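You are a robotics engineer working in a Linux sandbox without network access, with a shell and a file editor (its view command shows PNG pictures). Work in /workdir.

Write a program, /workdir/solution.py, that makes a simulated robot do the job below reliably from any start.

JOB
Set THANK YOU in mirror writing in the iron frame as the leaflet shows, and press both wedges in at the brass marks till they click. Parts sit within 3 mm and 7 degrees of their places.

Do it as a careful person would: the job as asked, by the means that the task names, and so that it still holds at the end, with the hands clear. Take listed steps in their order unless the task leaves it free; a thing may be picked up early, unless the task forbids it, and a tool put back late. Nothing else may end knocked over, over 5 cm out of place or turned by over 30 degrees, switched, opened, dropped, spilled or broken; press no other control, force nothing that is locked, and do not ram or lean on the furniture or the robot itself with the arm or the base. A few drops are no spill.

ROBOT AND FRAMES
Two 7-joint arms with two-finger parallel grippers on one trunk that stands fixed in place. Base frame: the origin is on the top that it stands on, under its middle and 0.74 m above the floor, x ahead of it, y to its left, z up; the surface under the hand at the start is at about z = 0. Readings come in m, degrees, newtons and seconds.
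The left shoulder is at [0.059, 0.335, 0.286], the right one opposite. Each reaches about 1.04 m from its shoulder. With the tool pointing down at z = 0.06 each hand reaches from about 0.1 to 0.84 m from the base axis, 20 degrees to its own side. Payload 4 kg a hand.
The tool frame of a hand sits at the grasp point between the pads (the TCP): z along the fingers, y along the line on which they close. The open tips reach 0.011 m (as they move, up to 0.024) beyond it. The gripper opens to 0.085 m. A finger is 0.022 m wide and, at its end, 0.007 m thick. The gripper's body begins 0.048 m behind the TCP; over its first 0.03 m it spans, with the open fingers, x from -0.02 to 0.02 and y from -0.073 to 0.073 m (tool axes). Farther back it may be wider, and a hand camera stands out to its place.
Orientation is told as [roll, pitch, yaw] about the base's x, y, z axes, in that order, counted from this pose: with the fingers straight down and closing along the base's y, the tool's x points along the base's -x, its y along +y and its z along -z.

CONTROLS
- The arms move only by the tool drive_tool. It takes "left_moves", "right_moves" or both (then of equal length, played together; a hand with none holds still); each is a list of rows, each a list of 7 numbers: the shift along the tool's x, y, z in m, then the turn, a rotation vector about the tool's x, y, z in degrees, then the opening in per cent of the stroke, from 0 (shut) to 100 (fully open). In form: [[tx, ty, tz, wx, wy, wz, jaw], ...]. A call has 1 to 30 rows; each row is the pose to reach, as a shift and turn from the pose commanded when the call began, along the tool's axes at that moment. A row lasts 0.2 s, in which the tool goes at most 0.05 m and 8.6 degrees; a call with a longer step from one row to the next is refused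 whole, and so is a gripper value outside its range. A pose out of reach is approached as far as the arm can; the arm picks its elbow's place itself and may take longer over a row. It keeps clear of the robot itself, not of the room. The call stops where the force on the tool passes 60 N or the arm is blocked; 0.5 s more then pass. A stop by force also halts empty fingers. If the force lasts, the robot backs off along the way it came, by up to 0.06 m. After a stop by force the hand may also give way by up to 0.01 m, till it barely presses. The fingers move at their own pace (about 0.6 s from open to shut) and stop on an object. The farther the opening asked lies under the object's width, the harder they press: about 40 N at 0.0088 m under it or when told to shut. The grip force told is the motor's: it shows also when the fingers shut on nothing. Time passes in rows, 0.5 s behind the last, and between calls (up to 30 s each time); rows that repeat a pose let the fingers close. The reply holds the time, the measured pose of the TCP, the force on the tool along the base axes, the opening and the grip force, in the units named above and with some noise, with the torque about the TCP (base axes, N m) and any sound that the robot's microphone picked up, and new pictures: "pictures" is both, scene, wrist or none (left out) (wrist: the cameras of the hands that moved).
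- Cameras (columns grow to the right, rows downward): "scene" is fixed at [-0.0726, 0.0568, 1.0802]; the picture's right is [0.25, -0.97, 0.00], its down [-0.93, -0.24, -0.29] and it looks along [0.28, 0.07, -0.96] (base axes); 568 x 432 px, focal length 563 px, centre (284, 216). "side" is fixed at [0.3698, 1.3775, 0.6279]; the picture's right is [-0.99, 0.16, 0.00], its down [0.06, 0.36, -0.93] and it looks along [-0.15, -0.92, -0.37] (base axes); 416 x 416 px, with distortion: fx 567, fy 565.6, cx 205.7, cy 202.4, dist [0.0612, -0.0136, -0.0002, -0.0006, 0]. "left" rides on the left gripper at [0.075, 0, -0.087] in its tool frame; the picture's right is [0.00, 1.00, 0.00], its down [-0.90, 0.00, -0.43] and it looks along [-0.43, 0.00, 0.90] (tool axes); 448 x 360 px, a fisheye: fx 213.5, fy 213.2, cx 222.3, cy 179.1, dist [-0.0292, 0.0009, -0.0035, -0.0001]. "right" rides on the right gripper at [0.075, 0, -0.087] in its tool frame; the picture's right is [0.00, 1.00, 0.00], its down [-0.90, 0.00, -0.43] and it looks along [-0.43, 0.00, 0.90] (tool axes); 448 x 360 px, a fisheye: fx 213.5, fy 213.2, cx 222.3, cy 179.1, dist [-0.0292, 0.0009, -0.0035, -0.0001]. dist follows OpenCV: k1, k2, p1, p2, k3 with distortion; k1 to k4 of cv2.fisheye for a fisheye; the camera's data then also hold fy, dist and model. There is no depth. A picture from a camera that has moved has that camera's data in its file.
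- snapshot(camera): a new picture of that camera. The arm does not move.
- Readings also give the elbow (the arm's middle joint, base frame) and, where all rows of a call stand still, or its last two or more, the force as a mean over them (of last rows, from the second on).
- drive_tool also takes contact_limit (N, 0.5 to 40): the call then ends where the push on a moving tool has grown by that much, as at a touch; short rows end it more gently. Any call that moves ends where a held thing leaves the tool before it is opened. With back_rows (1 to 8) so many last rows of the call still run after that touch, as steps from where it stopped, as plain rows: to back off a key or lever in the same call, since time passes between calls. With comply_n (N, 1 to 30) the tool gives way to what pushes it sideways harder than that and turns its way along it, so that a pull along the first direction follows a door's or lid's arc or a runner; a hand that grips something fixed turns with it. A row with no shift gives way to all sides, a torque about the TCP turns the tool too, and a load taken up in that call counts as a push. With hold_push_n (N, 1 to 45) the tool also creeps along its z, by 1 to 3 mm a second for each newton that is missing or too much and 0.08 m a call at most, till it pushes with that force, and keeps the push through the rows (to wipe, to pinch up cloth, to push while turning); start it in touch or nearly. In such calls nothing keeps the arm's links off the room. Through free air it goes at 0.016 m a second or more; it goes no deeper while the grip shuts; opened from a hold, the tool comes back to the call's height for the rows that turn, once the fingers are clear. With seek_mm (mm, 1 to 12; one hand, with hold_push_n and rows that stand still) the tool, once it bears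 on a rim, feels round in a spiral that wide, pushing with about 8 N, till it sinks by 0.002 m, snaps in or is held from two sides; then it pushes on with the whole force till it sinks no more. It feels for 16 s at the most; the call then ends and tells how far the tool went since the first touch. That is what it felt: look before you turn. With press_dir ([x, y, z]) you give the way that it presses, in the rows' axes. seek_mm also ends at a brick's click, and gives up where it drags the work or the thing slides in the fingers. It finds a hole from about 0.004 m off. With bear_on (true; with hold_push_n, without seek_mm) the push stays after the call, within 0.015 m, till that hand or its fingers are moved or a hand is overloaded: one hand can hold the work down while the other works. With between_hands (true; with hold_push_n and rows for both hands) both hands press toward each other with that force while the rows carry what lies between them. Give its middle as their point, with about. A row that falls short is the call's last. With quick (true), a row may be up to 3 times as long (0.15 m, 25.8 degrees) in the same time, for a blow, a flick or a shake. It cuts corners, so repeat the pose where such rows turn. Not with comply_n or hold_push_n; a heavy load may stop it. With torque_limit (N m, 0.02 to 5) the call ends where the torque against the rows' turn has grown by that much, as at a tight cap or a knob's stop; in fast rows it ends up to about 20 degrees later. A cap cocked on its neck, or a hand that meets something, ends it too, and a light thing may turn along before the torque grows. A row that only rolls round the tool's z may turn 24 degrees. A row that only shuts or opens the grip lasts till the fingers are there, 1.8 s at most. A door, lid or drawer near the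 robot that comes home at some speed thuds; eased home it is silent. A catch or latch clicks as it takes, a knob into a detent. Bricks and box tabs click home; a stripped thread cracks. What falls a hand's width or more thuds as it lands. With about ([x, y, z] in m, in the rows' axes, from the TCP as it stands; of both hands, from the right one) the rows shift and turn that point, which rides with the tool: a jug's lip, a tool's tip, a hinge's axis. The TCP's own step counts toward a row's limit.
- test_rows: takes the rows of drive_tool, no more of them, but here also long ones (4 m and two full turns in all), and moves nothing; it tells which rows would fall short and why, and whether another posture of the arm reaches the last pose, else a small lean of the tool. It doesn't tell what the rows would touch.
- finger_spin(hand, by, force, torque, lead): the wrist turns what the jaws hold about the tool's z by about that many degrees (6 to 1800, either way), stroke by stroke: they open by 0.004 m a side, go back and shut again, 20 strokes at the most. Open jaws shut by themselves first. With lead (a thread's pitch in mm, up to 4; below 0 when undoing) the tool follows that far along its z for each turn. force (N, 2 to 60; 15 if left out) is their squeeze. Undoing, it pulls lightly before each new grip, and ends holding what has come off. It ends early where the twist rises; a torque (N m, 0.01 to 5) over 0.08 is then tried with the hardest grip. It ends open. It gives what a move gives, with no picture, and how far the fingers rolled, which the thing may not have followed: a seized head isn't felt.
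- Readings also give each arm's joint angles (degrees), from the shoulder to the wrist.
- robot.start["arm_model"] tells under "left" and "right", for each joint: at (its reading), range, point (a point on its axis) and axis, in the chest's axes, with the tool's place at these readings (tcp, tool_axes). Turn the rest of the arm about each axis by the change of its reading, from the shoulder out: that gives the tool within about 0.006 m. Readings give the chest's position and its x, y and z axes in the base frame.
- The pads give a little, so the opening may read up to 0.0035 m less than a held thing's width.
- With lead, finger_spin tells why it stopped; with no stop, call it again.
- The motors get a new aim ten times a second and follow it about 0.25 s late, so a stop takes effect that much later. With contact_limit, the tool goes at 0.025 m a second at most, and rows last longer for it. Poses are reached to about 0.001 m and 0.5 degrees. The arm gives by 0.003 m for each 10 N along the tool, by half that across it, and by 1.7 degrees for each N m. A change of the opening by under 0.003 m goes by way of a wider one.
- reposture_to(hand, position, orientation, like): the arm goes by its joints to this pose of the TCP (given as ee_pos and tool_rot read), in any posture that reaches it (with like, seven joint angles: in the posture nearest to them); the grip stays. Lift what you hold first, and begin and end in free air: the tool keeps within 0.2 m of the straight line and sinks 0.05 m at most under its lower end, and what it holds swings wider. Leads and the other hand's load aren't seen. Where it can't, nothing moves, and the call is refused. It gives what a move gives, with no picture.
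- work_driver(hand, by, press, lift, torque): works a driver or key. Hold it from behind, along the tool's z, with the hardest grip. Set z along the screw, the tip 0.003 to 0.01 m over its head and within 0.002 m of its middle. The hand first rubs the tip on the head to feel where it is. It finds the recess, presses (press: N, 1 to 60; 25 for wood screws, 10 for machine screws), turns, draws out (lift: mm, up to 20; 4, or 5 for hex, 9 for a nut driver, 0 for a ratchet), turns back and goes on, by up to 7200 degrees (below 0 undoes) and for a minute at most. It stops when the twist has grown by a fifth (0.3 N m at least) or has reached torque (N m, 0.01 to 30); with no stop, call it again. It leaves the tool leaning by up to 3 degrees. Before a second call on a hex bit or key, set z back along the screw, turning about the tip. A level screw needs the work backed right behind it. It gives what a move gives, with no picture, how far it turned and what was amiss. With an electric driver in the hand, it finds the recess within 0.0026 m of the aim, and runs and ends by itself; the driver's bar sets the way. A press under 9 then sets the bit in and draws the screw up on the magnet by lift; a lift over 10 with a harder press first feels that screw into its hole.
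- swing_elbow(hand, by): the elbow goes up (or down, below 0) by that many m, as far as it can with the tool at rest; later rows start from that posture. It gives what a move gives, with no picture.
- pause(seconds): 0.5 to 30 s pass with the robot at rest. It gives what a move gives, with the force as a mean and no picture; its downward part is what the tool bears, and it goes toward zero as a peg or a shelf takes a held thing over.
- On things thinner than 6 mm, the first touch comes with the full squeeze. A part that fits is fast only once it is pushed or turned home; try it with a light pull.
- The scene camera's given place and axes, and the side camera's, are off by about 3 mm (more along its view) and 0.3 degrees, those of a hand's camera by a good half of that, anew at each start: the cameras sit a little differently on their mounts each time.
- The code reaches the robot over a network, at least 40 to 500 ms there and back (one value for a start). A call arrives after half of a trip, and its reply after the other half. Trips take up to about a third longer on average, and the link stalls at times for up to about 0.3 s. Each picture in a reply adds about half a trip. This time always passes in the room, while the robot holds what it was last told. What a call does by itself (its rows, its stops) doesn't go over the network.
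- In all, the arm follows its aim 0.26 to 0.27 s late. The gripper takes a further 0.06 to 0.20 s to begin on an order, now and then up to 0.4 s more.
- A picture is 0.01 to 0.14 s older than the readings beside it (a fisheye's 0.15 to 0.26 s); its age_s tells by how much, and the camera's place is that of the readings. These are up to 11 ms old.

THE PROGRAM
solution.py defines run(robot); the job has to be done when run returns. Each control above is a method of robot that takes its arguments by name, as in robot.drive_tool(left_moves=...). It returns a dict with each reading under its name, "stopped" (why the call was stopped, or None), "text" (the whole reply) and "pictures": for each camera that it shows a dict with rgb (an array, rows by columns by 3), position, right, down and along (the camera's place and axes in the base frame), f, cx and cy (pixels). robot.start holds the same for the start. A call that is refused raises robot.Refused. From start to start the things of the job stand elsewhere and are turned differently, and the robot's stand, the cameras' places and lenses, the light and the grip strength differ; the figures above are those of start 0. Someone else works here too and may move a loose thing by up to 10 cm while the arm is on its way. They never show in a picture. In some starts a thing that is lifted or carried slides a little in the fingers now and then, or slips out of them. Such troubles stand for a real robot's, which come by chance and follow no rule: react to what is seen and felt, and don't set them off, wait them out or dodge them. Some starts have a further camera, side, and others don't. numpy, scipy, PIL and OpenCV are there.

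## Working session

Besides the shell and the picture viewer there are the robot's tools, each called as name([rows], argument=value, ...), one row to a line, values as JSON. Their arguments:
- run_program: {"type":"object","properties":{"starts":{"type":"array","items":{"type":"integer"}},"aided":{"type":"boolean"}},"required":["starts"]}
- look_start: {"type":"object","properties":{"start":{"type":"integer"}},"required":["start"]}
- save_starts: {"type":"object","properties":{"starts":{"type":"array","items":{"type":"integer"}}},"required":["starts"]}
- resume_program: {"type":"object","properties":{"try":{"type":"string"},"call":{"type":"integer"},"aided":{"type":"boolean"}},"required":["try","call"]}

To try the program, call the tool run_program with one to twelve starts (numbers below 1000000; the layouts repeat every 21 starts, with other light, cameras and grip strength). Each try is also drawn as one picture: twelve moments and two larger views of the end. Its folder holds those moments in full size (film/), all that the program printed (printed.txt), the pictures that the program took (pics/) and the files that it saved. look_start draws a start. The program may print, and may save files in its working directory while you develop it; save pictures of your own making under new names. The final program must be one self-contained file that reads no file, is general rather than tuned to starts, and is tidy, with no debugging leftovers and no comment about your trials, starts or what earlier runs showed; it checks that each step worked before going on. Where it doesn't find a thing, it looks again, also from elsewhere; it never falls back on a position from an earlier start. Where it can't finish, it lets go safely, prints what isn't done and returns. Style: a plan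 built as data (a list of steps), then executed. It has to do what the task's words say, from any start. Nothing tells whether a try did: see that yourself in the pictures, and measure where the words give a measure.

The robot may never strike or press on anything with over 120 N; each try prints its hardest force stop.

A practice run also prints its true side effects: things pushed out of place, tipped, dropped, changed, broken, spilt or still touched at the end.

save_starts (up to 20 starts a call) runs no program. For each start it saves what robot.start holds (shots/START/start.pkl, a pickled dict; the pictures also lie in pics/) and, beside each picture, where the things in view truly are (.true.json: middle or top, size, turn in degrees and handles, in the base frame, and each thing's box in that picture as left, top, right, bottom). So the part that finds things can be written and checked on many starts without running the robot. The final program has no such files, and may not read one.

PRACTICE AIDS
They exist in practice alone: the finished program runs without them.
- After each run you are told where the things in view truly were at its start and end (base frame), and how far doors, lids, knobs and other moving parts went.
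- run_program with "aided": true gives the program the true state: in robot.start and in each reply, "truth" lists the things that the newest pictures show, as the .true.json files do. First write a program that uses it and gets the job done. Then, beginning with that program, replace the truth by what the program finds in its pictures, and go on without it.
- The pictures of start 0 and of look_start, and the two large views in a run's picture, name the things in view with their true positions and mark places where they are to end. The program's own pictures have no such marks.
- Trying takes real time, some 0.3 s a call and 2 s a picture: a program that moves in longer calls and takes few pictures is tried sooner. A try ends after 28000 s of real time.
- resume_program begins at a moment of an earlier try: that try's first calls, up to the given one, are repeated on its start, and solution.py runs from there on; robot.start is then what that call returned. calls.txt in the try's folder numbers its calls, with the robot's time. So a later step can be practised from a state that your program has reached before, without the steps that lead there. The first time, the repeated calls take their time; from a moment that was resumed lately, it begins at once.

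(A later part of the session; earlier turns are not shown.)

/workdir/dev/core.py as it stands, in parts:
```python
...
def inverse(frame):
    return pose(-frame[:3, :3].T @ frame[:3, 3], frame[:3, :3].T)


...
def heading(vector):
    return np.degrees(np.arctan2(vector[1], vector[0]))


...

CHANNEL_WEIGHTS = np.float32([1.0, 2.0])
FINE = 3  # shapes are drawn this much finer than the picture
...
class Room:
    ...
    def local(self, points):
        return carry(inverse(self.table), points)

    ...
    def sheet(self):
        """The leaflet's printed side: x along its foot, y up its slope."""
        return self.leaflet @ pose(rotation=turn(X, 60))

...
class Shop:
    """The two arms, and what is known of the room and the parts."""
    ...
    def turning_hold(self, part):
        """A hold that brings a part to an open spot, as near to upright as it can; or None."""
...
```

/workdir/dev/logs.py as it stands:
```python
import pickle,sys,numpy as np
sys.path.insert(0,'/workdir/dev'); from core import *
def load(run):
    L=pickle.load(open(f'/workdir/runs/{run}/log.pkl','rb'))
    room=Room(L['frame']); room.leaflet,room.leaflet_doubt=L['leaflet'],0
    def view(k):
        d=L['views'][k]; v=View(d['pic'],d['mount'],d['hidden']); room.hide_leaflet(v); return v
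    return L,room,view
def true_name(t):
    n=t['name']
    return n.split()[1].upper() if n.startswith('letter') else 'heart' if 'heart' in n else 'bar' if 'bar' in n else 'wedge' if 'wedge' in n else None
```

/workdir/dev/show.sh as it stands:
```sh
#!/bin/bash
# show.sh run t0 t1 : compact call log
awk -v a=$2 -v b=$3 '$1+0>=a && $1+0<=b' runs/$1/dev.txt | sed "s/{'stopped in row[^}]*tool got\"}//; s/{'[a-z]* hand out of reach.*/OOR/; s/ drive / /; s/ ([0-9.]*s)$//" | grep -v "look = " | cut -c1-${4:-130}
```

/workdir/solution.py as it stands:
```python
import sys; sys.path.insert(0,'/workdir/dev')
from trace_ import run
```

View /workdir/runs/014_start29/film.png

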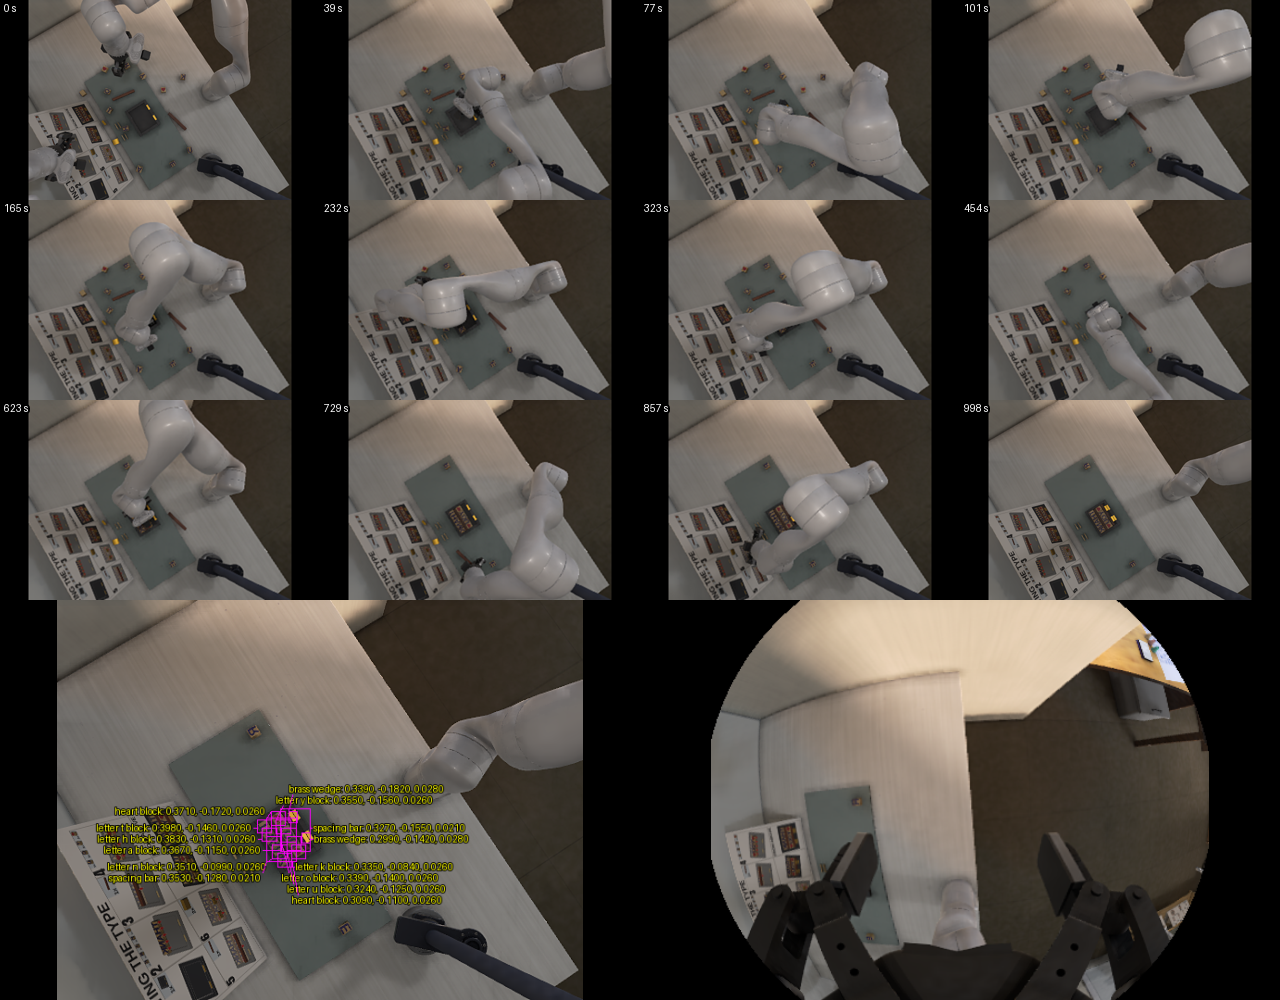

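```bash
cd /workdir
grep -v "^ *[0-9.]* *#\|look =\|refit\|lag =\|setting_hold\|turning_hold\|inspect =" runs/014_start29/dev.txt | awk '$1>684' | sed 's/np.float32//g; s/ ([0-9.]*s)$//' | cut -c1-150; dev/show.sh 014_start29 664 676 120
```

```text
 685.2   read bar thorough [71, 72] <bar [-134.6, 24.8, 63.5] yaw-58.7 t90 m0.08 l32.64>
 685.2 > take <bar [-134.6, 24.8, 63.5] yaw-58.7 t90 m0.08 l32.64> <right w12 g6 a[0.87, 0.0, 0.5] p[-8.0, 0.0, -17.0] ->[-165.0, 85.0, 16.0]>
 701.5 > put_down [-165.0, 85.0, 16.0]
 708.7   grip [0.0, 0.0, 0.0] [0.0, 0.0, 0.0]
 716.1   let_go = <bar [-163.6, 85.8, 16.5] yaw-164.9 t0 m0.00 l0.00>
 718.4   read bar  [75] <bar [-162.8, 85.6, 16.0] yaw-165.0 t0 m0.03 l3.42>
 718.4 > take <bar [-162.8, 85.6, 16.0] yaw-165.0 t0 m0.03 l3.42> <right w12 g6 a[-0.1, 0.0, -0.99] p[43.0, 0.0, 25.0] ->[-0.7, -25.6, 21.0]>
 725.0   read bar  [75, 76] <bar [-163.0, 85.7, 16.0] yaw-165.0 t0 m0.04 l2.80>
 740.0   grip [0.0, 0.0, 0.0] [0.0, 0.0, 0.0]
 751.0   let_go = <bar [-1.7, -25.7, 32.4] yaw0.2 t7 m0.00 l0.00>
 760.0   touch 0.04 -0.0333 0.028 6 = 0.02758
 764.1   locate bar v78 [-0.3, -1.0, 0.0] 0.2 [(0.13)] True frame [-0.2, 0.6]
 764.1 > carry_out wedge at -28, -37 mm
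 764.1 > take <wedge [74.8, 160.2, 14.0] yaw-169.7 t0 m0.07 l0.69> <right w24 g6 a[0.0, -0.26, -0.97] p[0.0, 2.0, 22.0] ->[135.0, 85.0, 23.0]>
 769.7   read wedge  [13, 14, 15, 16, 79] <wedge [74.7, 159.8, 14.0] yaw-170.8 t0 m0.06 l1.31>
 776.8 > put_down [135.0, 85.0, 23.0]
 780.9   grip [0.0, 0.0, 0.0] [0.0, 0.0, 0.0]
 788.4   let_go = <wedge [134.0, 85.3, 23.3] yaw-164.8 t0 m0.00 l0.00>
 791.0   read wedge  [81] <wedge [134.3, 84.8, 23.0] yaw-165.7 t0 m0.05 l1.22>
 791.0 > take <wedge [134.3, 84.8, 23.0] yaw-165.7 t0 m0.05 l1.22> <right w9 g6 a[0.0, 0.0, -1.0] p[0.0, 0.0, 29.0] ->[-28.0, -36.3, 28.0]>
 796.2   read wedge  [81, 82] <wedge [134.2, 84.9, 23.0] yaw-164.9 t0 m0.05 l3.22>
 811.0   grip [0.0, 0.0, 0.0] [0.0, 0.0, 0.0]
 817.3   sink = -0.09807
 819.9   let_go = <wedge [-27.7, -37.6, 27.9] yaw-0.1 t0 m0.00 l0.00>
 826.3   touch -0.0277 -0.037 0.042 8 = 0.04188
 830.5   locate wedge v84 [0.1, -0.4, 0.0] 0.1 [(0.06)] True frame [-0.8, -0.1]
 830.5 > carry_out wedge at 28, -37 mm
 830.5 > inspect <wedge [-25.8, 162.1, 4.5] yaw167.8 t90 m0.04 l0.16>
 841.0   read wedge thorough [85, 86] <wedge [-26.0, 161.5, 4.5] yaw167.8 t90 m0.02 l0.22>
 846.0   read wedge thorough [85, 86, 87] <wedge [-26.1, 161.5, 4.5] yaw167.4 t90 m0.03 l0.17>
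 852.4   read wedge thorough [85, 86, 87, 88] <wedge [-26.1, 161.6, 4.5] yaw167.6 t90 m0.02 l0.29>
 858.3   read wedge thorough [85, 86, 87, 88, 89] <wedge [-26.1, 161.6, 4.5] yaw167.6 t90 m0.02 l0.29>
 858.3 > take <wedge [-26.1, 161.6, 4.5] yaw167.6 t90 m0.02 l0.29> <left w24 g3 a[0.0, -1.0, 0.0] p[0.0, 24.0, -0.0] ->[-135.0, 40.0, 13.5]>
 858.3 > park right
 884.5 > put_down [-135.0, 40.0, 13.5]
 887.7   grip [0.0, 0.0, 0.0] [0.0, 0.0, 0.0]
 895.3   let_go = <wedge [-135.4, 40.3, 13.6] yaw135.0 t90 m0.00 l0.00>
 897.6   read wedge  [92] <wedge [-135.4, 40.0, 13.5] yaw134.4 t90 m0.04 l0.08>
 897.6 > inspect <wedge [-135.4, 40.3, 13.6] yaw135.0 t90 m0.00 l0.00>
 907.9   read wedge thorough [93, 94] <wedge [-135.7, 40.1, 13.5] yaw134.1 t90 m0.04 l0.48>
 907.9 > take <wedge [-135.7, 40.1, 13.5] yaw134.1 t90 m0.04 l0.48> <right w24 g6 a[0.0, -0.87, -0.5] p[0.0, 24.0, 9.0] ->[135.0, 10.0, 23.0]>
 907.9 > park left
 929.0 > put_down [135.0, 10.0, 23.0]
 936.4   grip [0.0, 0.0, 0.0] [0.0, 0.0, 0.0]
 944.0   let_go = <wedge [134.1, 10.0, 23.7] yaw-90.0 t0 m0.00 l0.00>
 946.3   read wedge  [97] <wedge [135.2, 9.9, 23.0] yaw-89.9 t0 m0.05 l0.18>
 946.3 > take <wedge [135.2, 9.9, 23.0] yaw-89.9 t0 m0.05 l0.18> <right w9 g6 a[0.0, 0.0, -1.0] p[0.0, 0.0, 29.0] ->[26.9, -37.0, 28.0]>
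 954.2   read wedge  [97, 98] <wedge [134.7, 9.9, 23.0] yaw-89.9 t0 m0.08 l0.74>
 967.6   grip [0.0, 0.0, 0.0] [0.0, 0.0, 0.0]
 974.0   sink = -0.1004
 977.2   let_go = <wedge [27.8, -36.9, 27.9] yaw-0.4 t0 m0.00 l0.00>
 984.2   touch 0.0277 -0.037 0.042 8 = 0.04178
 988.1   locate wedge v100 [0.6, -0.5, 0.0] 0.7 [(0.08)] True frame [-0.9, 0.3]
 991.1   locate wedge v101 [0.7, -0.9, 0.0] 0.2 [(0.07)] True frame [-1.0, 0.2]
 991.1   locate wedge v101 [0.0, -1.0, 0.0] 0.5 [(0.06)] True frame [-1.0, 0.2]
 991.1   locate bar v101 [0.7, -0.9, 0.0] 0.5 [(0.09)] True frame [-1.0, 0.2]
 991.1   locate heart v101 [0.2, -0.5, 0.0] 1.2 [(0.05), (0.05), (0.05)] True frame [-1.0, 0.2]
 991.1   locate Y v101 [0.5, -0.4, 0.0] 0.2 [(0.08), (0.31), (0.8)] True frame [-1.0, 0.2]
 991.1   locate O v101 [0.4, -0.4, 0.0] 0.2 [(0.11), (0.32), (0.68)] True frame [-1.0, 0.2]
 991.1   locate U v101 [0.3, -0.8, 0.0] 0.3 [(0.11), (0.22), (0.89)] True frame [-1.0, 0.2]
 991.1   locate heart v101 [0.2, -0.6, 0.0] 0.1 [(0.03), (0.03), (0.18)] True frame [-1.0, 0.2]
 991.1   locate bar v101 [-0.1, -1.0, 0.0] 0.9 [(0.32)] True frame [-1.0, 0.2]
 991.1   locate T v101 [1.9, 0.2, 0.0] 0.9 [(0.06), (0.07), (0.69)] True frame [-1.0, 0.2]
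 991.1   locate H v101 [1.5, 0.2, 0.0] 0.3 [(0.11), (0.29), (0.48)] True frame [-1.0, 0.2]
 991.1   locate A v101 [0.8, 0.2, 0.0] 0.2 [(0.07), (0.21), (0.74)] True frame [-1.0, 0.2]
 991.1   locate N v101 [0.2, 0.2, 0.0] 0.3 [(0.12), (0.33), (0.72)] True frame [-1.0, 0.2]
 991.1   locate K v101 [0.1, 0.1, 0.0] 0.1 [(0.06), (0.06), (0.89)] True frame [-1.0, 0.2]
 991.1   misplaced = []
 991.1 > park right
 664.3     #407 r n28 c [-114.4, 39.5, 101.9] w13.8 F[0.2, 0.2, -0.2]  
 665.4   grip [0.0, 0.0, 0.0] [0.0, 0.0, 0.0]
 666.8     #410 r n2 c [-111.5, 38.4, 87.4] w13.8 F[0.6, -0.2, 0.6]  
 668.6     #411 r n6 c3 [-112.6, 37.3, 62.4] w13.8 F[-0.3, -0.0, -1.0]  
 670.4     #412 r n10 c2 [-112.5, 37.7, 58.7] w13.8 F[-0.4, -0.4, 0.3] TOUCH 6  
 671.4     #413 r n1 c [-112.5, 37.7, 58.7] w25.8 F[-0.3, 0.1, 0.4]  
 673.2     #414 r n5 c [-111.1, 36.9, 148.7] w25.8 F[-1.0, -0.6, 0.0]  
 673.2   let_go = <bar [-135.1, 24.7, 64.6] yaw-33.7 t90 m0.00 l0.00>
 674.6     #415 r n1 c [-111.2, 37.3, 148.3] w85.4 F[-0.1, -0.4, 0.2]  
 675.7   read bar  [70] <bar [-136.5, 22.8, 63.5] yaw-53.1 t90 m0.07 l47.94>
 675.7 > inspect <bar [-135.1, 24.7, 64.6] yaw-33.7 t90 m0.00 l0.00>
```

```bash
cd /workdir && cp solution.py dev/stub.py && python dev/build.py final && wc solution.py
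```

```text
2086 lines
  2086  12808 104750 solution.py
```

run_program(starts=[42])

```text
start 42: the program ran to its end; ended at 837 s after 513 calls; force stops 0; side effects: none; picture: runs/015_start42/film.png
truly, at the start (base frame, m): letter t block middle [0.13, 0.24, 0.012], turned 66.0 degrees; letter h block middle [0.458, 0.284, 0.011], turned -152.0 degrees; letter a block middle [0.245, 0.225, 0.021], turned 42.0 degrees; letter n block middle [0.176, 0.129, 0.015], turned -77.0 degrees; letter k block middle [0.115, 0.163, 0.012], turned 122.0 degrees; spacing bar middle [0.379, 0.349, 0.016], turned 7.0 degrees; heart block middle [0.4, -0.001, 0.021], turned -159.0 degrees; letter y block middle [0.204, -0.042, 0.021], turned 61.0 degrees; letter o block middle [0.389, 0.286, 0.021], turned 115.0 degrees; letter u block middle [0.212, 0.322, 0.021], turned -143.0 degrees; heart block middle [0.284, -0.161, 0.021], turned -156.0 degrees; spacing bar middle [0.42, -0.169, 0.016], turned 3.0 degrees; brass wedge middle [0.344, 0.218, 0.023], turned -162.0 degrees; brass wedge middle [0.393, 0.105, 0.023], turned -155.0 degrees; type setting leaflet middle [0.573, 0.109, 0.133], turned -90.0 degrees; iron type frame middle [0.298, 0.109, 0.017], turned -90.0 degrees
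truly, at the end (base frame, m): letter t block middle [0.328, 0.065, 0.026], turned -90.0 degrees; letter h block middle [0.328, 0.086, 0.026], turned 90.0 degrees; letter a block middle [0.328, 0.109, 0.026], turned -90.0 degrees; letter n block middle [0.328, 0.132, 0.026], turned -90.0 degrees; letter k block middle [0.328, 0.154, 0.026], turned -90.0 degrees; spacing bar middle [0.309, 0.11, 0.021], turned 90.0 degrees; heart block middle [0.291, 0.154, 0.026], turned -90.0 degrees; letter y block middle [0.291, 0.089, 0.026], turned -90.0 degrees; letter o block middle [0.291, 0.111, 0.026], turned -90.0 degrees; letter u block middle [0.291, 0.132, 0.026], turned -90.0 degrees; heart block middle [0.291, 0.066, 0.026], turned -90.0 degrees; spacing bar middle [0.272, 0.109, 0.021], turned 90.0 degrees; brass wedge middle [0.261, 0.081, 0.028], turned 90.0 degrees; brass wedge middle [0.261, 0.137, 0.028], turned 90.0 degrees
```

View /workdir/runs/015_start42/film.png

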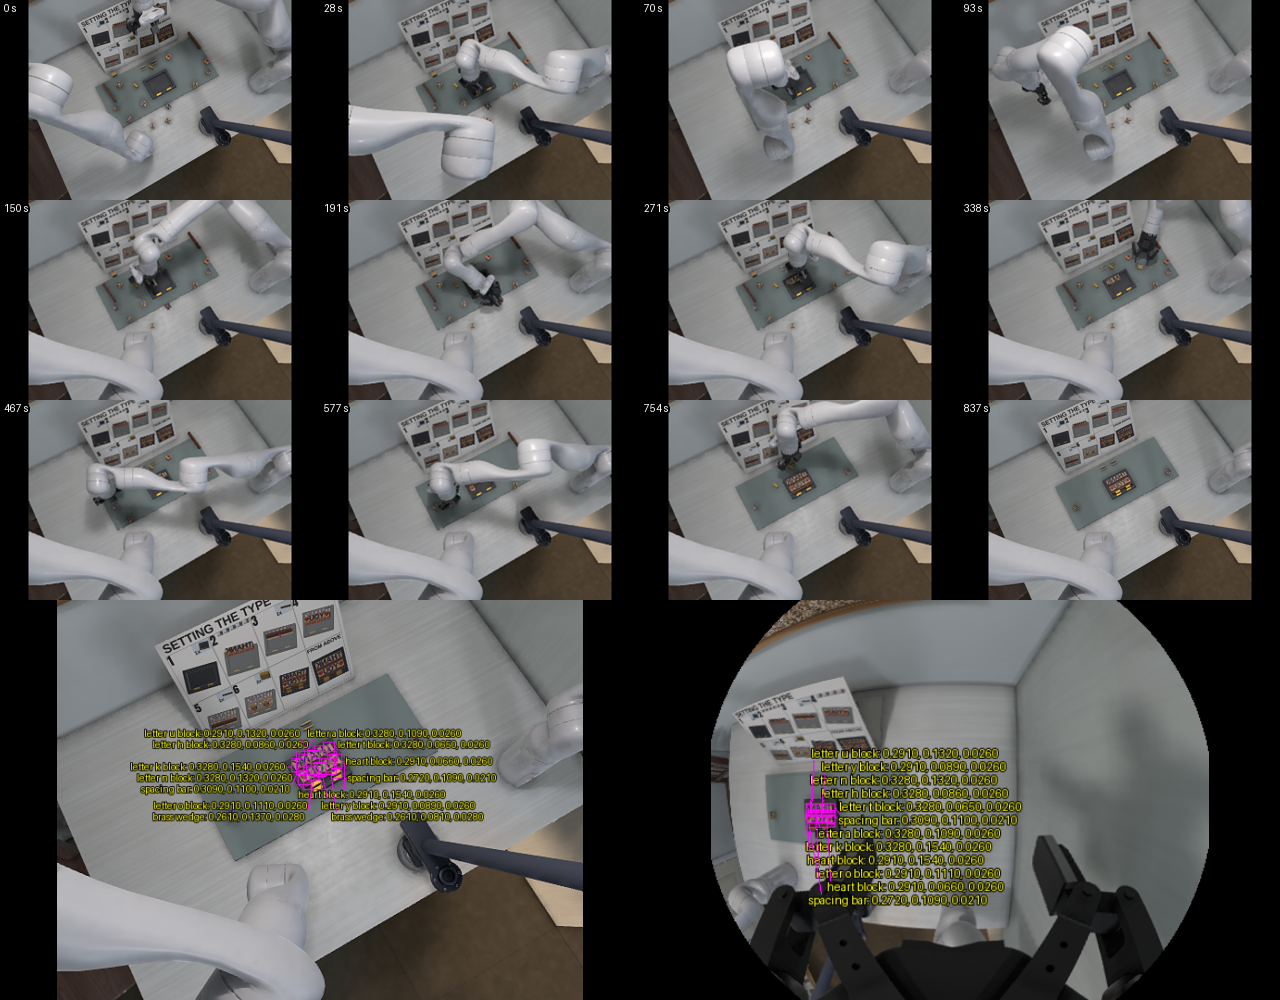

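```bash
cd /workdir; ls runs/015_start42 | head; cat runs/015_start42/printed.txt; tail -3 runs/015_start42/calls.txt; ls runs/015_start42/pics | tail -4; cp solution.py dev/fallback_015.py
```

```text
calls.txt
film
film.png
pics
printed.txt
solution.py
511 831.4 s pause
512 831.5 s snapshot
513 837.1 s drive_tool
559_right.json
559_right.png
562_right.json
562_right.png
```

```bash
cd /workdir && cp dev/stub.py solution.py && cat > dev/brief.sh <<'E'
#!/bin/bash
# brief.sh run [t0 t1] : events without calls
grep -v "^ *[0-9.]* *#\|look =\|refit\|lag =\|setting_hold\|turning_hold.*= <\|inspect =\|grip \[0.0, 0.0, 0.0\]\|sink =" runs/$1/dev.txt | awk -v a=${2:-0} -v b=${3:-9999} '$1+0>=a && $1+0<=b' | sed 's/np.float32//g; s/ ([0-9.]*s)$//' | cut -c1-${4:-150}
E
chmod +x dev/brief.sh
```

```text
(no output)
```

run_program(starts=[40,30], aided=true)

```text
start 40: the program ran to its end; ended at 1025 s after 561 calls; force stops 0; side effects: none; picture: runs/016_start40/film.png
truly, at the start (base frame, m): letter t block middle [0.359, 0.213, 0.021], turned -54.0 degrees; letter h block middle [0.427, 0.308, 0.021], turned -146.0 degrees; letter a block middle [0.101, 0.101, 0.012], turned -4.0 degrees; letter n block middle [0.109, 0.04, 0.012], turned 166.0 degrees; letter k block middle [0.409, 0.202, 0.021], turned 78.0 degrees; spacing bar middle [0.342, 0.41, 0.006], turned -176.0 degrees; heart block middle [0.434, -0.109, 0.021], turned -52.0 degrees; letter y block middle [0.417, -0.039, 0.021], turned -68.0 degrees; letter o block middle [0.369, 0.348, 0.021], turned 68.0 degrees; letter u block middle [0.178, 0.194, 0.016], turned 61.0 degrees; heart block middle [0.184, 0.122, 0.018], turned -136.0 degrees; spacing bar middle [0.253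, -0.005, 0.016], turned -170.0 degrees; brass wedge middle [0.425, 0.251, 0.023], turned 29.0 degrees; brass wedge middle [0.44, 0.113, 0.023], turned -9.0 degrees; type setting leaflet middle [0.575, 0.111, 0.133], turned -87.0 degrees; iron type frame middle [0.298, 0.109, 0.017], turned -90.0 degrees
truly, at the end (base frame, m): letter t block middle [0.328, 0.065, 0.026], turned -90.0 degrees; letter h block middle [0.328, 0.086, 0.026], turned 90.0 degrees; letter a block middle [0.328, 0.109, 0.026], turned -90.0 degrees; letter n block middle [0.328, 0.131, 0.026], turned 90.0 degrees; letter k block middle [0.328, 0.153, 0.026], turned -90.0 degrees; spacing bar middle [0.272, 0.109, 0.021], turned -90.0 degrees; heart block middle [0.291, 0.154, 0.026], turned -90.0 degrees; letter y block middle [0.291, 0.088, 0.026], turned -90.0 degrees; letter o block middle [0.291, 0.111, 0.026], turned -90.0 degrees; letter u block middle [0.291, 0.132, 0.026], turned -90.0 degrees; heart block middle [0.291, 0.066, 0.026], turned -90.0 degrees; spacing bar middle [0.309, 0.11, 0.021], turned -90.0 degrees; brass wedge middle [0.261, 0.081, 0.028], turned -90.0 degrees; brass wedge middle [0.261, 0.137, 0.028], turned -90.0 degrees
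1019 not seen in its place: bar at 0, 11 mm
real 1406 views 94

start 30: the program ran to its end; ended at 641 s after 289 calls; force stops 0; side effects: none; picture: runs/016_start30/film.png
truly, at the start (base frame, m): letter t block middle [0.21, -0.138, 0.021], turned 23.0 degrees; letter h block middle [0.283, -0.242, 0.012], turned 52.0 degrees; letter a block middle [0.525, -0.139, 0.021], turned 162.0 degrees; letter n block middle [0.417, -0.276, 0.021], turned -24.0 degrees; letter k block middle [0.457, -0.235, 0.021], turned 45.0 degrees; spacing bar middle [0.41, 0.012, 0.014], turned -55.0 degrees; heart block middle [0.482, -0.117, 0.021], turned 164.0 degrees; letter y block middle [0.583, -0.17, 0.021], turned 163.0 degrees; letter o block middle [0.276, -0.066, 0.021], turned 102.0 degrees; letter u block middle [0.168, -0.235, 0.012], turned -36.0 degrees; heart block middle [0.279, -0.383, 0.012], turned -8.0 degrees; spacing bar middle [0.605, -0.308, 0.014], turned -98.0 degrees; brass wedge middle [0.311, -0.017, 0.023], turned 16.0 degrees; brass wedge middle [0.409, -0.081, 0.023], turned 146.0 degrees; type setting leaflet middle [0.54, 0.058, 0.133], turned -45.0 degrees; iron type frame middle [0.346, -0.136, 0.017], turned -45.0 degrees
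truly, at the end (base frame, m): letter t block middle [0.398, -0.147, 0.026], turned -45.0 degrees; letter h block middle [0.383, -0.132, 0.026], turned -45.0 degrees; letter a block middle [0.367, -0.116, 0.026], turned -45.0 degrees; letter n block middle [0.351, -0.1, 0.026], turned -45.0 degrees; letter k block middle [0.335, -0.084, 0.026], turned -45.0 degrees; spacing bar middle [0.413, 0.014, 0.007], turned -46.0 degrees; heart block middle [0.482, -0.117, 0.021], turned 164.0 degrees; letter y block middle [0.583, -0.17, 0.021], turned 163.0 degrees; letter o block middle [0.276, -0.066, 0.021], turned 102.0 degrees; letter u block middle [0.168, -0.235, 0.012], turned -36.0 degrees; heart block middle [0.279, -0.383, 0.012], turned -8.0 degrees; spacing bar middle [0.605, -0.308, 0.013], turned -98.0 degrees; brass wedge middle [0.311, -0.017, 0.023], turned 16.0 degrees; brass wedge middle [0.409, -0.08, 0.023], turned 146.0 degrees; type board middle [0.36, -0.122, 0.009], turned -45.0 degrees; iron type frame middle [0.346, -0.136, 0.017], turned -45.0 degrees
341 bar at 0, 11 mm: there is no way to grip the bar
404 bar at 0, 11 mm: the fingers shut to 0 mm on the bar
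419 bar at 0, 11 mm: there is no way to grip the bar
463 bar at 0, 11 mm: there is no way to grip the bar
503 bar at 0, 11 mm: there is no way to grip the bar
550 bar at 0, 11 mm: there is no way to grip the bar
594 bar at 0, 11 mm: there is no way to grip the bar
640 bar at 0, 11 mm: there is no way to grip the bar
^^^^^^^^^^^^^^^^^^^^^^^^^^^^^^^^
  File "/workdir/dev/trace_.py", line 113, in say
    if count[0]>=CFG.get('troubles',10) and 'not done' not in str(a[0]): raise Guard('troubles')
                                                                         ^^^^^^^^^^^^^^^^^^^^^^^
trace_.Guard: troubles

real 894 views 66
```

```bash
cd /workdir; dev/brief.sh 016_start30 325 520 170; grep "discover" runs/016_start30/dev.txt | head -1 | sed 's/> </>\n</g' | grep bar
```

```text
 338.0   let_go = <T [44.2, 29.1, 27.4] yaw0.0 t0 m0.00 l0.00>
 341.2   locate T v30 [0.3, 0.0, 0.0] 0.2 [(0.08), (0.07), (0.49)] True frame [-0.2, -0.0]
 341.2 > carry_out bar at 0, 11 mm
 341.2   turning_hold <bar [-60.1, 154.3, 7.0] yaw173.2 t0 m0.13 l0.18> = None
 341.2 !! bar at 0, 11 mm: there is no way to grip the bar
 341.2 > recover
 344.3 > carry_out bar at 0, 11 mm
 347.6   locate T v31 [0.7, 0.2, 0.0] 0.4 [(0.04), (0.05), (0.87)] True frame [0.1, 0.1]
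 347.6   locate H v31 [0.2, 0.1, 0.0] 0.3 [(0.1), (0.34), (0.57)] True frame [0.1, 0.1]
 347.6   locate A v31 [0.1, 0.1, 0.0] 0.7 [(0.11), (0.11), (0.76)] True frame [0.1, 0.1]
 347.6   locate N v31 [-0.5, -0.2, 0.0] 1.7 [(0.12), (0.11), None] True frame [0.1, 0.1]
 347.6   locate K v31 [-0.6, -0.3, 0.0] 0.1 [(0.09), (0.1), None] True frame [0.1, 0.1]
 347.6   misplaced = []
 347.6 > inspect <bar [-60.1, 154.3, 7.0] yaw173.3 t0 m0.13 l0.00>
 357.5   read bar thorough [32, 33] <bar [-59.3, 150.3, 13.4] yaw170.0 t20 lean m0.06 l0.23>
 367.0   read bar thorough [32, 33, 34] <bar [-59.0, 150.3, 13.4] yaw170.0 t21 lean m0.06 l0.21>
 377.0   read bar thorough [32, 33, 34, 35] <bar [-59.2, 150.2, 13.5] yaw169.9 t22 lean m0.07 l0.23>
 383.6   read bar thorough [32, 33, 34, 35, 36] <bar [-59.2, 150.2, 13.5] yaw169.9 t22 lean m0.07 l0.23>
 383.6 > take <bar [-59.2, 150.2, 13.5] yaw169.9 t22 lean m0.07 l0.23> <left w12 g10 a[0.0, 0.0, -1.0] p[-0.0, 0.0, 24.0] ->[-180.0, 85.0, 16.0]>
 404.3 !! bar at 0, 11 mm: the fingers shut to 0 mm on the bar
 404.3 > recover
 407.4 > carry_out bar at 0, 11 mm
 407.4 > inspect <bar [-59.6, 150.6, 13.5] yaw170.0 t22 lean m0.12 l0.00>
 419.4   read bar thorough [38, 39] <bar [-58.6, 153.6, 7.0] yaw178.7 t0 m0.08 l0.43>
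 419.4   turning_hold <bar [-58.6, 153.6, 7.0] yaw178.7 t0 m0.08 l0.43> = None
 419.4 !! bar at 0, 11 mm: there is no way to grip the bar
 419.4 > recover
 424.6 > carry_out bar at 0, 11 mm
 424.6 > inspect <bar [-58.6, 153.6, 7.0] yaw178.7 t0 m0.08 l0.00>
 437.9   read bar thorough [40, 41] <bar [-58.7, 153.7, 7.0] yaw178.8 t0 m0.15 l0.26>
 444.8   read bar thorough [40, 41, 42] <bar [-58.5, 153.6, 7.0] yaw178.9 t0 m0.13 l0.22>
 452.5   read bar thorough [40, 41, 42, 43] <bar [-58.4, 153.6, 7.0] yaw178.8 t0 m0.12 l0.31>
 463.1   read bar thorough [40, 41, 42, 43, 44] <bar [-58.5, 153.7, 7.0] yaw178.8 t0 m0.12 l0.27>
 463.1   turning_hold <bar [-58.5, 153.7, 7.0] yaw178.8 t0 m0.12 l0.27> = None
 463.1 !! bar at 0, 11 mm: there is no way to grip the bar
 463.1 > recover
 471.5 > carry_out bar at 0, 11 mm
 471.5 > inspect <bar [-58.5, 153.7, 7.0] yaw178.8 t0 m0.12 l0.00>
 483.7   read bar thorough [45, 46] <bar [-58.9, 153.9, 7.0] yaw179.1 t0 m0.15 l0.20>
 490.2   read bar thorough [45, 46, 47] <bar [-58.9, 153.8, 7.0] yaw178.9 t0 m0.15 l0.32>
 496.8   read bar thorough [45, 46, 47, 48] <bar [-58.9, 153.8, 7.0] yaw178.9 t0 m0.15 l0.32>
 503.2   read bar thorough [45, 46, 47, 48, 49] <bar [-58.9, 153.8, 7.0] yaw178.9 t0 m0.15 l0.32>
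 503.2   turning_hold <bar [-58.9, 153.8, 7.0] yaw178.9 t0 m0.15 l0.32> = None
 503.2 !! bar at 0, 11 mm: there is no way to grip the bar
 503.2 > recover
 511.6 > carry_out bar at 0, 11 mm
 515.3   locate T v50 [1.1, 0.2, 0.0] 0.7 [(0.04), (0.05), (0.56)] True frame [-0.7, -0.1]
 515.3   locate H v50 [1.0, 0.2, 0.0] 1.1 [(0.08), (0.28), (0.56)] True frame [-0.7, -0.1]
 515.3   locate A v50 [0.4, 0.0, 0.0] 0.2 [(0.07), (0.17), (0.75)] True frame [-0.7, -0.1]
 515.3   locate N v50 [-0.1, 0.1, 0.0] 1.2 [(0.11), (0.11), (0.75)] True frame [-0.7, -0.1]
 515.3   locate K v50 [-0.2, -0.5, 0.0] 0.2 [(0.05), (0.05), (0.88)] True frame [-0.7, -0.1]
 515.3   misplaced = []
 515.3 > inspect <bar [-58.9, 153.8, 7.0] yaw179.0 t0 m0.15 l0.00>
<bar [-60.1, 154.3, 7.0] yaw173.3 t0 m0.13 l0.18>
<bar [305.5, 61.8, 7.0] yaw-53.2 t0 m0.29 l0.17>
```

```bash
cd /workdir && cat src/f_parts.py
```

```text
# ---------------------------------------------------------------- finding the parts

CUBE = box(np.array([22, 24, 22]) * MM, "any")
CUBE_TURNS = Rotation.create_group("O").as_matrix().round()
HALF_TURN = np.diag([-1.0, -1.0, 1.0])
COARSE, SHARP = [(1.6, 4), (0.7, 2)], [(0.8, 3), (0, 4)]
# The ways in which a thing can rest, each as a turn from upright, with how unlikely it is.
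RESTS = {
    "bar": [(np.eye(3), 1.0), (turn(X, 90), 1.0), (turn(Y, 90), 1.1)],
    "wedge": [(np.eye(3), 1.0), (turn(X, 90), 1.0), (turn(Y, 90), 1.0), (turn(X, 180), 1.3)],
}


def kind_of(name):
    return name if name in RESTS else "block"


def symmetries(name):
    """The turns that leave a thing looking the same."""
    if name == "bar":
        return [np.eye(3), HALF_TURN, np.diag([1.0, -1.0, -1.0]), np.diag([-1.0, 1.0, -1.0])]
    return [np.eye(3), HALF_TURN] if name in ("H", "N", "O", "wedge") else [np.eye(3)]


def turn_off(name, frame, goal):
    """By how many degrees a thing is turned from a pose."""
    return min(apart(frame @ pose(rotation=same), goal)[1] for same in symmetries(name))


@dataclass(eq=False)
class Part:
    name: str
    pose: np.ndarray
    misfit: float = 0.0  # the share of its colour in the pictures that its shape leaves unexplained
    flat: bool = True  # it rests on one face
    lead: float = 0.0  # how much worse the next best reading of the pictures is
    views: list = field(default_factory=list)
    studied: bool = False  # it has been looked at closely from several sides

    @property
    def shape(self):
        return SHAPES[self.name]

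    @property
    def place(self):
        return self.pose[:3, 3]

    @property
    def box(self):
        return self.pose, self.shape.half

    @property
    def tilt(self):
        return min(angle_between(self.pose[:3, :3] @ same[:, 2], Z) for same in symmetries(self.name))

    @property
    def upright(self):
        return self.flat and self.tilt < 3

    @property
    def plain(self):
        """Whether it clearly stands upright."""
        return self.upright and self.misfit < 0.28 and self.lead > (0.25 if kind_of(self.name) == "block" else 0.15)


def fit_of(part):
    return part.misfit


def differ(a, b):
    """Whether two readings of a thing would have it handled differently."""
    if kind_of(a.name) == "block" and a.tilt > 45:
        return angle_between(a.pose[:3, 2], b.pose[:3, 2]) > 30
    return a.name != b.name or turn_off(a.name, a.pose, b.pose) > 30


def resting(shape, frame, level):
    """The nearest pose in which a shape lies flat at this height."""
    axis = np.abs(frame[2, :3]).argmax()
    up = frame[:3, axis] * np.sign(frame[2, axis])
    rotation = turn(unit(np.cross(up, Z)), angle_between(up, Z)) @ frame[:3, :3]
    return pose((*frame[:2, 3], level + shape.half[axis]), rotation)


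def misfit(patches, shape, frame):
    left, whole = sum(patch.mismatch(shape, frame) for patch in patches)
    return left / (whole + 1e-6)


def slide(patches, shape, frame, stages):
    """Fits a shape that stays flat on what it rests on."""
    scale = np.degrees(MM / np.linalg.norm(shape.half * np.sqrt(1 - np.minimum(frame[2, :3] ** 2, 1))))
    return descend(patches, shape, lambda values: pose(frame[:3, 3] + values * (MM, MM, 0),
                                                       turn(Z, values[2] * scale) @ frame[:3, :3]), 3, stages)


def tumble(patches, shape, frame, stages):
    """Fits a shape that may lie in any way."""
    scale = np.append([1, 1, 1], np.degrees(MM / np.sqrt(shape.radius ** 2 - shape.half ** 2)))
    return descend(patches, shape, lambda values: frame @ nudge(values * scale), 6, stages)


class Finder:
    """Reads parts out of pictures, by drawing their shapes and comparing."""

    def __init__(self, room, perch=0.0):
        self.room, self.perch = room, perch

    def seat(self, shape, frame):
        return resting(shape, frame, max(self.room.level(frame[:3, 3]), self.perch))

    def doubt(self, part, known):
        """By how much a reading counts less if nothing there holds the part as it is read."""
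        gaps = np.sort([clearance(part.pose, [(np.eye(4), part.shape.half)], [other])[0]
                        for other in self.room.ground() + self.room.fittings() + [other.box for other in known]])
        return 1.15 + min(0.15 * (max(abs(gaps[0]) / MM - 1.5, 0) + max(gaps[1] / MM - 2, 0)), 1)

    def patches(self, views, shape, frame, known, count=3, margin=9 * MM):
        """Patches of the views that show this spot best, from ways as different as can be."""
        others = self.room.scenery(frame[:3, 3]) + [(part.shape, part.pose) for part in known]
        offsets = np.array([view.eye - frame[:3, 3] for view in views])
        shares = np.array([view.sample(view.valid, carry(frame, shape.corners)[None])[1].mean() for view in views])
        worth = (shares > 0.3) * shares ** 2 * np.maximum(unit(offsets)[:, 2], 0.2) / (offsets ** 2).sum(1)
        patches, least = [], 0.06 * worth.max()
        while len(patches) < count and worth.max() > least:
            k = worth.argmax()
            patch, worth[k] = Patch(views[k], shape, frame, margin, others), 0
            if patch.share > 0.4:
                patches.append(patch)
                worth *= np.clip(np.linalg.norm(unit(offsets) - unit(offsets[k]), axis=1) / 0.6, 0.3, 1) ** 2
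        return patches

    def lying(self, patches, name, frame, stages=SHARP):
        """The reading of a part as flat on its support."""
        shape = SHAPES[name]
        frame = slide(patches, shape, self.seat(shape, frame), stages)
        return Part(name, frame, misfit(patches, shape, frame))

    def leaning(self, patches, name, frame, known):
        """The reading of a part in any pose."""
        shape = SHAPES[name]
        frame = tumble(patches, shape, frame, COARSE[:1] + SHARP)
        distance, angle = apart(frame, self.seat(shape, frame))
        if angle < 5 and distance < 4 * MM:
            return self.lying(patches, name, frame)
        part = Part(name, frame, misfit(patches, shape, frame), flat=False)
        return replace(part, misfit=part.misfit * self.doubt(part, known))

    def leanings(self, shape, frame):
        """Poses in which a thing near the board's edge may lean on it."""
        x, y, _ = self.room.local(frame[:3, 3]) / MM
        (left, right), (near, far) = BOARD
        result = []
        for beyond, outward in ((left - x, -X), (x - right, X), (near - y, -Y), (y - far, Y)):
            outward = self.room.table[:3, :3] @ outward
            reach = np.abs(outward @ frame[:3, :3]) @ shape.half
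            if abs(beyond) * MM < reach + 10 * MM:
                rotation = turn(np.cross(Z, outward), min(25, np.degrees(0.7 * BOARD_TOP / reach))) @ frame[:3, :3]
                result.append(pose((*frame[:2, 3], np.abs(rotation[2]) @ shape.half), rotation))
        return result

    def faces(self, patches, body, turns, flat):
        """Every sign on a block's body in each of these turns, the best match first."""
        trials = []
        for name, rotation in itertools.product(SIGNS, turns):
            if len(symmetries(name)) == 1 or tuple(rotation[:, 0]) > (0, 0, 0):
                frame = body @ pose(rotation=rotation) @ pose(RELIEF / 2 * Z)
                frame = self.seat(SHAPES[name], frame) if flat else frame
                trials.append(Part(name, frame, misfit(patches, SHAPES[name], frame), flat))
        return sorted(trials, key=fit_of)

    def block_readings(self, patches, start, known, thorough):
        plain = [patch.plain() for patch in patches]

        def best(frames):
            return min(frames, key=lambda frame: misfit(plain, CUBE, frame))

        start = slide(plain, CUBE, start, COARSE[:1])
        flat = slide(plain, CUBE, best([start @ pose(rotation=turn(Z, yaw)) for yaw in range(0, 180, 10)]), COARSE)
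        upright = [rotation for rotation in CUBE_TURNS if rotation[2, 2] == 1]
        trials = self.faces(patches[:2], flat, CUBE_TURNS if thorough else upright, True)
        readings = [self.lying(patches, trial.name, trial.pose) for trial in trials[:3]]
        if not thorough:
            return readings + [self.lying(patches, "O", flat @ pose(rotation=turn(X, 180)))]
        starts = [flat] + [lean for yaw in (0, 30, 60) for lean in self.leanings(CUBE, flat @ pose(rotation=turn(Z, yaw)))]
        free = best([tumble(plain, CUBE, frame, COARSE) for frame in starts])
        if apart(free, flat)[1] > 6 or apart(free, flat)[0] > 4 * MM:
            readings += [self.leaning(patches, trial.name, trial.pose, known)
                         for trial in self.faces(patches[:2], free, CUBE_TURNS, False)[:3]]
        first = min(readings, key=fit_of)
        trials = self.faces(patches, first.pose @ pose(-RELIEF / 2 * Z), CUBE_TURNS, first.flat)
        rival = next(trial for trial in trials if differ(trials[0], trial))
        return readings + [self.lying(patches, trial.name, trial.pose) if first.flat else
                           self.leaning(patches, trial.name, trial.pose, known) for trial in (trials[0], rival)]

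    def plain_readings(self, patches, name, start, known, thorough):
        shape, readings = SHAPES[name], []
        for rest, odds in RESTS[name]:
            frames = [self.seat(shape, start @ pose(rotation=turn(Z, yaw) @ rest))
                      for yaw in (range(0, 180, 15) if name == "wedge" else [0])]
            frame = slide(patches, shape, min(frames, key=lambda frame: misfit(patches, shape, frame)), COARSE)
            ends = [frame, pose(frame[:3, 3], HALF_TURN @ frame[:3, :3])]
            for flat in ends[:2 if name == "wedge" and rest[2, 2] ** 2 < 0.5 else 1]:
                found = [self.lying(patches, name, flat)]
                if thorough:
                    found += [self.leaning(patches, name, lean, known) for lean in [flat, *self.leanings(shape, flat)]]
                readings += [replace(part, misfit=part.misfit * odds) for part in found]
        return readings

    def readings(self, kind, place, yaw, views, known, thorough):
        shape = SHAPES.get(kind, CUBE)
        start = self.seat(shape, pose(place, turn(Z, yaw)))
        patches = self.patches(views, shape, start, known, 3 + thorough, (10 if kind == "block" else 14) * MM)
        if not patches:
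            return []
        readings = (self.block_readings(patches, start, known, thorough) if kind == "block" else
                    self.plain_readings(patches, kind, start, known, thorough))
        return [replace(part, misfit=part.misfit * self.doubt(part, known), flat=False) if self.perch and part.flat else part
                for part in readings]

    def read(self, kind, place, yaw, views, known, thorough=False):
        """The best reading of a thing of this kind at this spot, or None."""
        readings = sorted((part for perch in [0.0, *self.room.perches(place)]
                           for part in Finder(self.room, perch).readings(kind, place, yaw, views, known, thorough)), key=fit_of)
        if not readings:
            return None
        part = readings[0]
        rival = next((other.misfit for other in readings if differ(part, other)), 1)
        return replace(part, lead=rival / part.misfit - 1, views=list(views))

    def refit(self, part, view, known):
        """A known part as a new view shows it, or None if it is not in that view."""
        patches = self.patches([view], part.shape, part.pose, known)
        if not patches:
            return None
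        frame = slide(patches, part.shape, part.pose, COARSE[:1] + SHARP)
        return replace(part, pose=frame, misfit=misfit(patches, part.shape, frame), views=[*part.views, view])

    def discover(self, colours, views, known):
        """The parts that a map of colours shows and that are not known yet."""
        found = []
        colours.erase([part.box for part in known] + self.room.holders() + self.room.marks())
        for suspects in itertools.islice(colours.spots(), 40):
            readings = [self.read(*suspect, views, known + found) for suspect in suspects]
            part = min(filter(None, readings), key=fit_of, default=None)
            if part and part.misfit < 0.7:
                found.append(part)
                colours.erase([part.box])
        return found


class ColourMap:
    """An area of the table from above, merged from several views: warmth, greenness and strength of colour."""

    def __init__(self, views, room, area, height=17 * MM):
        xs, ys = (np.arange(low - 0.06, high + 0.06, 2 * MM) for low, high in area)
        self.grid, self.layers = plane(room.table, xs, ys, height), []
        self.fresh = np.pad(np.ones((len(ys) - 60, len(xs) - 60), np.uint8), 30)
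        for view in views:
            tint = view.channels[..., :2] * CHANNEL_WEIGHTS / (view.channels[..., 2:] + 15)
            image = np.dstack([tint, np.clip(7 * np.linalg.norm(tint, axis=-1) - 1, 0, 1)])
            distance = np.linalg.norm(self.grid - view.eye, axis=-1)
            weight = view.sample(view.valid, self.grid)[1] * (distance < 0.45) * (view.eye[2] / distance ** 2) ** 4
            self.layers.append((view, image, view.project(self.grid).astype(np.float32), weight.astype(np.float32)))

    def erase(self, boxes):
        for (view, image, _, _), (frame, half) in itertools.product(self.layers, boxes):
            view.blank(image, box_corners(frame, half + 2 * MM))

    def merged(self):
        total = sum(cv2.remap(image, pixels, None, cv2.INTER_LINEAR) * weight[..., None]
                    for _, image, pixels, weight in self.layers)
        return total / (sum(layer[3] for layer in self.layers)[..., None] + 1e-6)

    def spots(self):
        """For each spot of colour that is left, what it may be: kind, place and heading."""
        while True:
            colours = self.merged()
            strength = smooth(colours[..., 2], 2) * self.fresh
            row, column = np.unravel_index(strength.argmax(), strength.shape)
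            if strength[row, column] < 0.35:
                return
            cv2.circle(self.fresh, (int(column), int(row)), 6, 0, -1)
            near = np.linalg.norm(self.grid - self.grid[row, column], axis=-1)
            weight = colours[..., 2] * (near < 15 * MM)
            place = np.tensordot(weight, self.grid, 2) / weight.sum()
            hue = np.degrees(np.arctan2(colours[..., 1], colours[..., 0]))
            brown = (hue > -48) & (hue < -12) & (colours[..., 2] > 0.4) & (near < 0.12)
            brass = (hue > 8) & (hue < 45) & (colours[..., 0] > 0.5)
            suspects = [("block", place, 0.0)]
            if np.sum(weight * brass) > 0.3 * weight.sum():
                suspects.append(("wedge", place, 0.0))
            if np.sum(weight * brown) > 0.5 * weight.sum():
                labels, _ = ndimage.label(brown)
                points = self.grid[labels == np.bincount(labels.ravel(), (weight * brown).ravel()).argmax()]
                along = np.linalg.eigh(np.cov(points.T, bias=True))[1][:, -1]
                ends = np.percentile((points - points.mean(0)) @ along, (2, 98))
                suspects.append(("bar", points.mean(0) + along * ends.mean(), heading(along)))
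            yield suspects
```

```bash
cd /workdir && dev/show.sh 016_start30 383 408 150; cat > /tmp/a.py <<'E'
import sys; sys.path.insert(0,'/workdir/dev')
from logs import *; from data import sheet
L,room,view=load('016_start30')
V=L['views']
ks=(32,33,35,37,38,39)
sheet([V[k]['pic']['rgb'] for k in ks],3,1.3,labels=ks)
print('leaflet',(inverse(room.table)@L['leaflet'])[:3,3]*1e3,heading((inverse(room.table)@L['leaflet'])[:,0]))
for k in (15,33,37,38,45):
  for t in V[k]['truth']:
    c=t['centre']; l=room.local(np.array(c))*1e3
    if 'bar' in t['name'] or 'wedge' in t['name'] or 'leaflet' in t['name']: print(k,t['name'],l.round(1),t['yaw']+45,t['tilt'],t['foot_top_z'])
E
python /tmp/a.py
```

```text
 383.6   read bar thorough [32, 33, 34, 35, 36] <bar [-59.2, 150.2, 13.5] yaw169.9 t22 lean m0.07 l0.23>
 383.6   inspect = <bar [-59.2, 150.2, 13.5] yaw169.9 t22 lean m0.07 l0.23>
 383.6   turning_hold <bar [-59.2, 150.2, 13.5] yaw169.9 t22 lean m0.07 l0.23> = <left w12 g10 a[0.0, 0.0, -1.0] p[-0.0, 0.0, 24.0] ->[-180.0, 85.0, 1
 383.6 > take <bar [-59.2, 150.2, 13.5] yaw169.9 t22 lean m0.07 l0.23> <left w12 g10 a[0.0, 0.0, -1.0] p[-0.0, 0.0, 24.0] ->[-180.0, 85.0, 16.0]>
 391.8     #185 l n9 c [-63.7, 139.7, 91.8] w85.5 F[0.5, 0.5, -0.3]  
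 393.2   refit v37 <bar [-59.6, 150.6, 13.5] yaw170.0 t22 lean m0.12 l0.23>
 395.4     #188 l n3 c [-63.6, 142.0, 67.8] w31.4 F[-0.2, 0.2, -0.5]  
 397.5     #189 l n6 c4 [-62.9, 147.1, 41.9] w31.4 F[0.2, 0.6, 0.2]  
 398.8     #190 l n2 c4 [-61.9, 148.0, 37.4] w31.4 F[0.0, 0.3, 0.8]  
 400.3     #191 l n1 c [-59.8, 148.5, 44.1] w0.0 F[-0.8, 0.9, 10.1]  
 402.6     #192 l n1 c [-59.5, 148.8, 44.7] w30.7 F[0.3, -0.4, -0.5]  
 404.3     #193 l n4 c [-66.6, 138.4, 86.2] w30.7 F[0.5, 0.6, -0.3]  
 404.3 !! bar at 0, 11 mm: the fingers shut to 0 mm on the bar
 404.3 > recover
 407.4     #195 l n2 c [-65.9, 135.4, 100.3] w30.7 F[0.4, 0.1, -0.6]  
 407.4 > carry_out bar at 0, 11 mm
 407.4 > inspect <bar [-59.6, 150.6, 13.5] yaw170.0 t22 lean m0.12 l0.00>
leaflet [5.55111512e-14 1.77000000e+02 0.00000000e+00] 0.33333333333333137
15 spacing bar [-59.  150.2  14. ] -10.0 28 [0.0, 0.029]
15 spacing bar [305.   61.1  14. ] -53.0 10 [0.0, 0.027]
15 brass wedge [-108.7   59.8   23. ] 61.0 0 [0.009, 0.037]
15 brass wedge [ 5.9 83.6 23. ] 191.0 0 [0.009, 0.037]
33 spacing bar [-59.  150.2  14. ] -10.0 28 [0.0, 0.028]
33 spacing bar [305.   61.1  13. ] -53.0 10 [0.0, 0.027]
33 brass wedge [-108.7   59.8   23. ] 61.0 0 [0.009, 0.037]
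33 brass wedge [ 5.2 84.3 23. ] 191.0 0 [0.009, 0.037]
33 type setting leaflet [  0.7 274.6 133. ] 0.0 0 [0.0, 0.265]
37 spacing bar [-59.  150.2  14. ] -10.0 28 [0.0, 0.028]
37 spacing bar [305.   61.1  13. ] -53.0 10 [0.0, 0.027]
37 brass wedge [-108.7   59.8   23. ] 61.0 0 [0.009, 0.037]
37 brass wedge [ 5.2 84.3 23. ] 191.0 0 [0.009, 0.037]
37 type setting leaflet [  0.7 274.6 133. ] 0.0 0 [0.0, 0.265]
38 spacing bar [-58.2 153.8   7. ] -1.0 0 [0.0, 0.014]
38 spacing bar [305.   61.1  13. ] -53.0 10 [0.0, 0.027]
38 brass wedge [-108.7   59.8   23. ] 61.0 0 [0.009, 0.037]
38 brass wedge [ 5.2 84.3 23. ] 191.0 0 [0.009, 0.037]
38 type setting leaflet [  0.7 274.6 133. ] 0.0 0 [0.0, 0.265]
45 spacing bar [-58.2 153.8   7. ] -1.0 0 [0.0, 0.014]
45 spacing bar [305.   61.1  13. ] -53.0 10 [0.0, 0.027]
45 brass wedge [-108.7   59.8   23. ] 61.0 0 [0.009, 0.037]
45 brass wedge [ 5.2 84.3 23. ] 191.0 0 [0.009, 0.037]
45 type setting leaflet [  0.7 274.6 133. ] 0.0 0 [0.0, 0.265]
```

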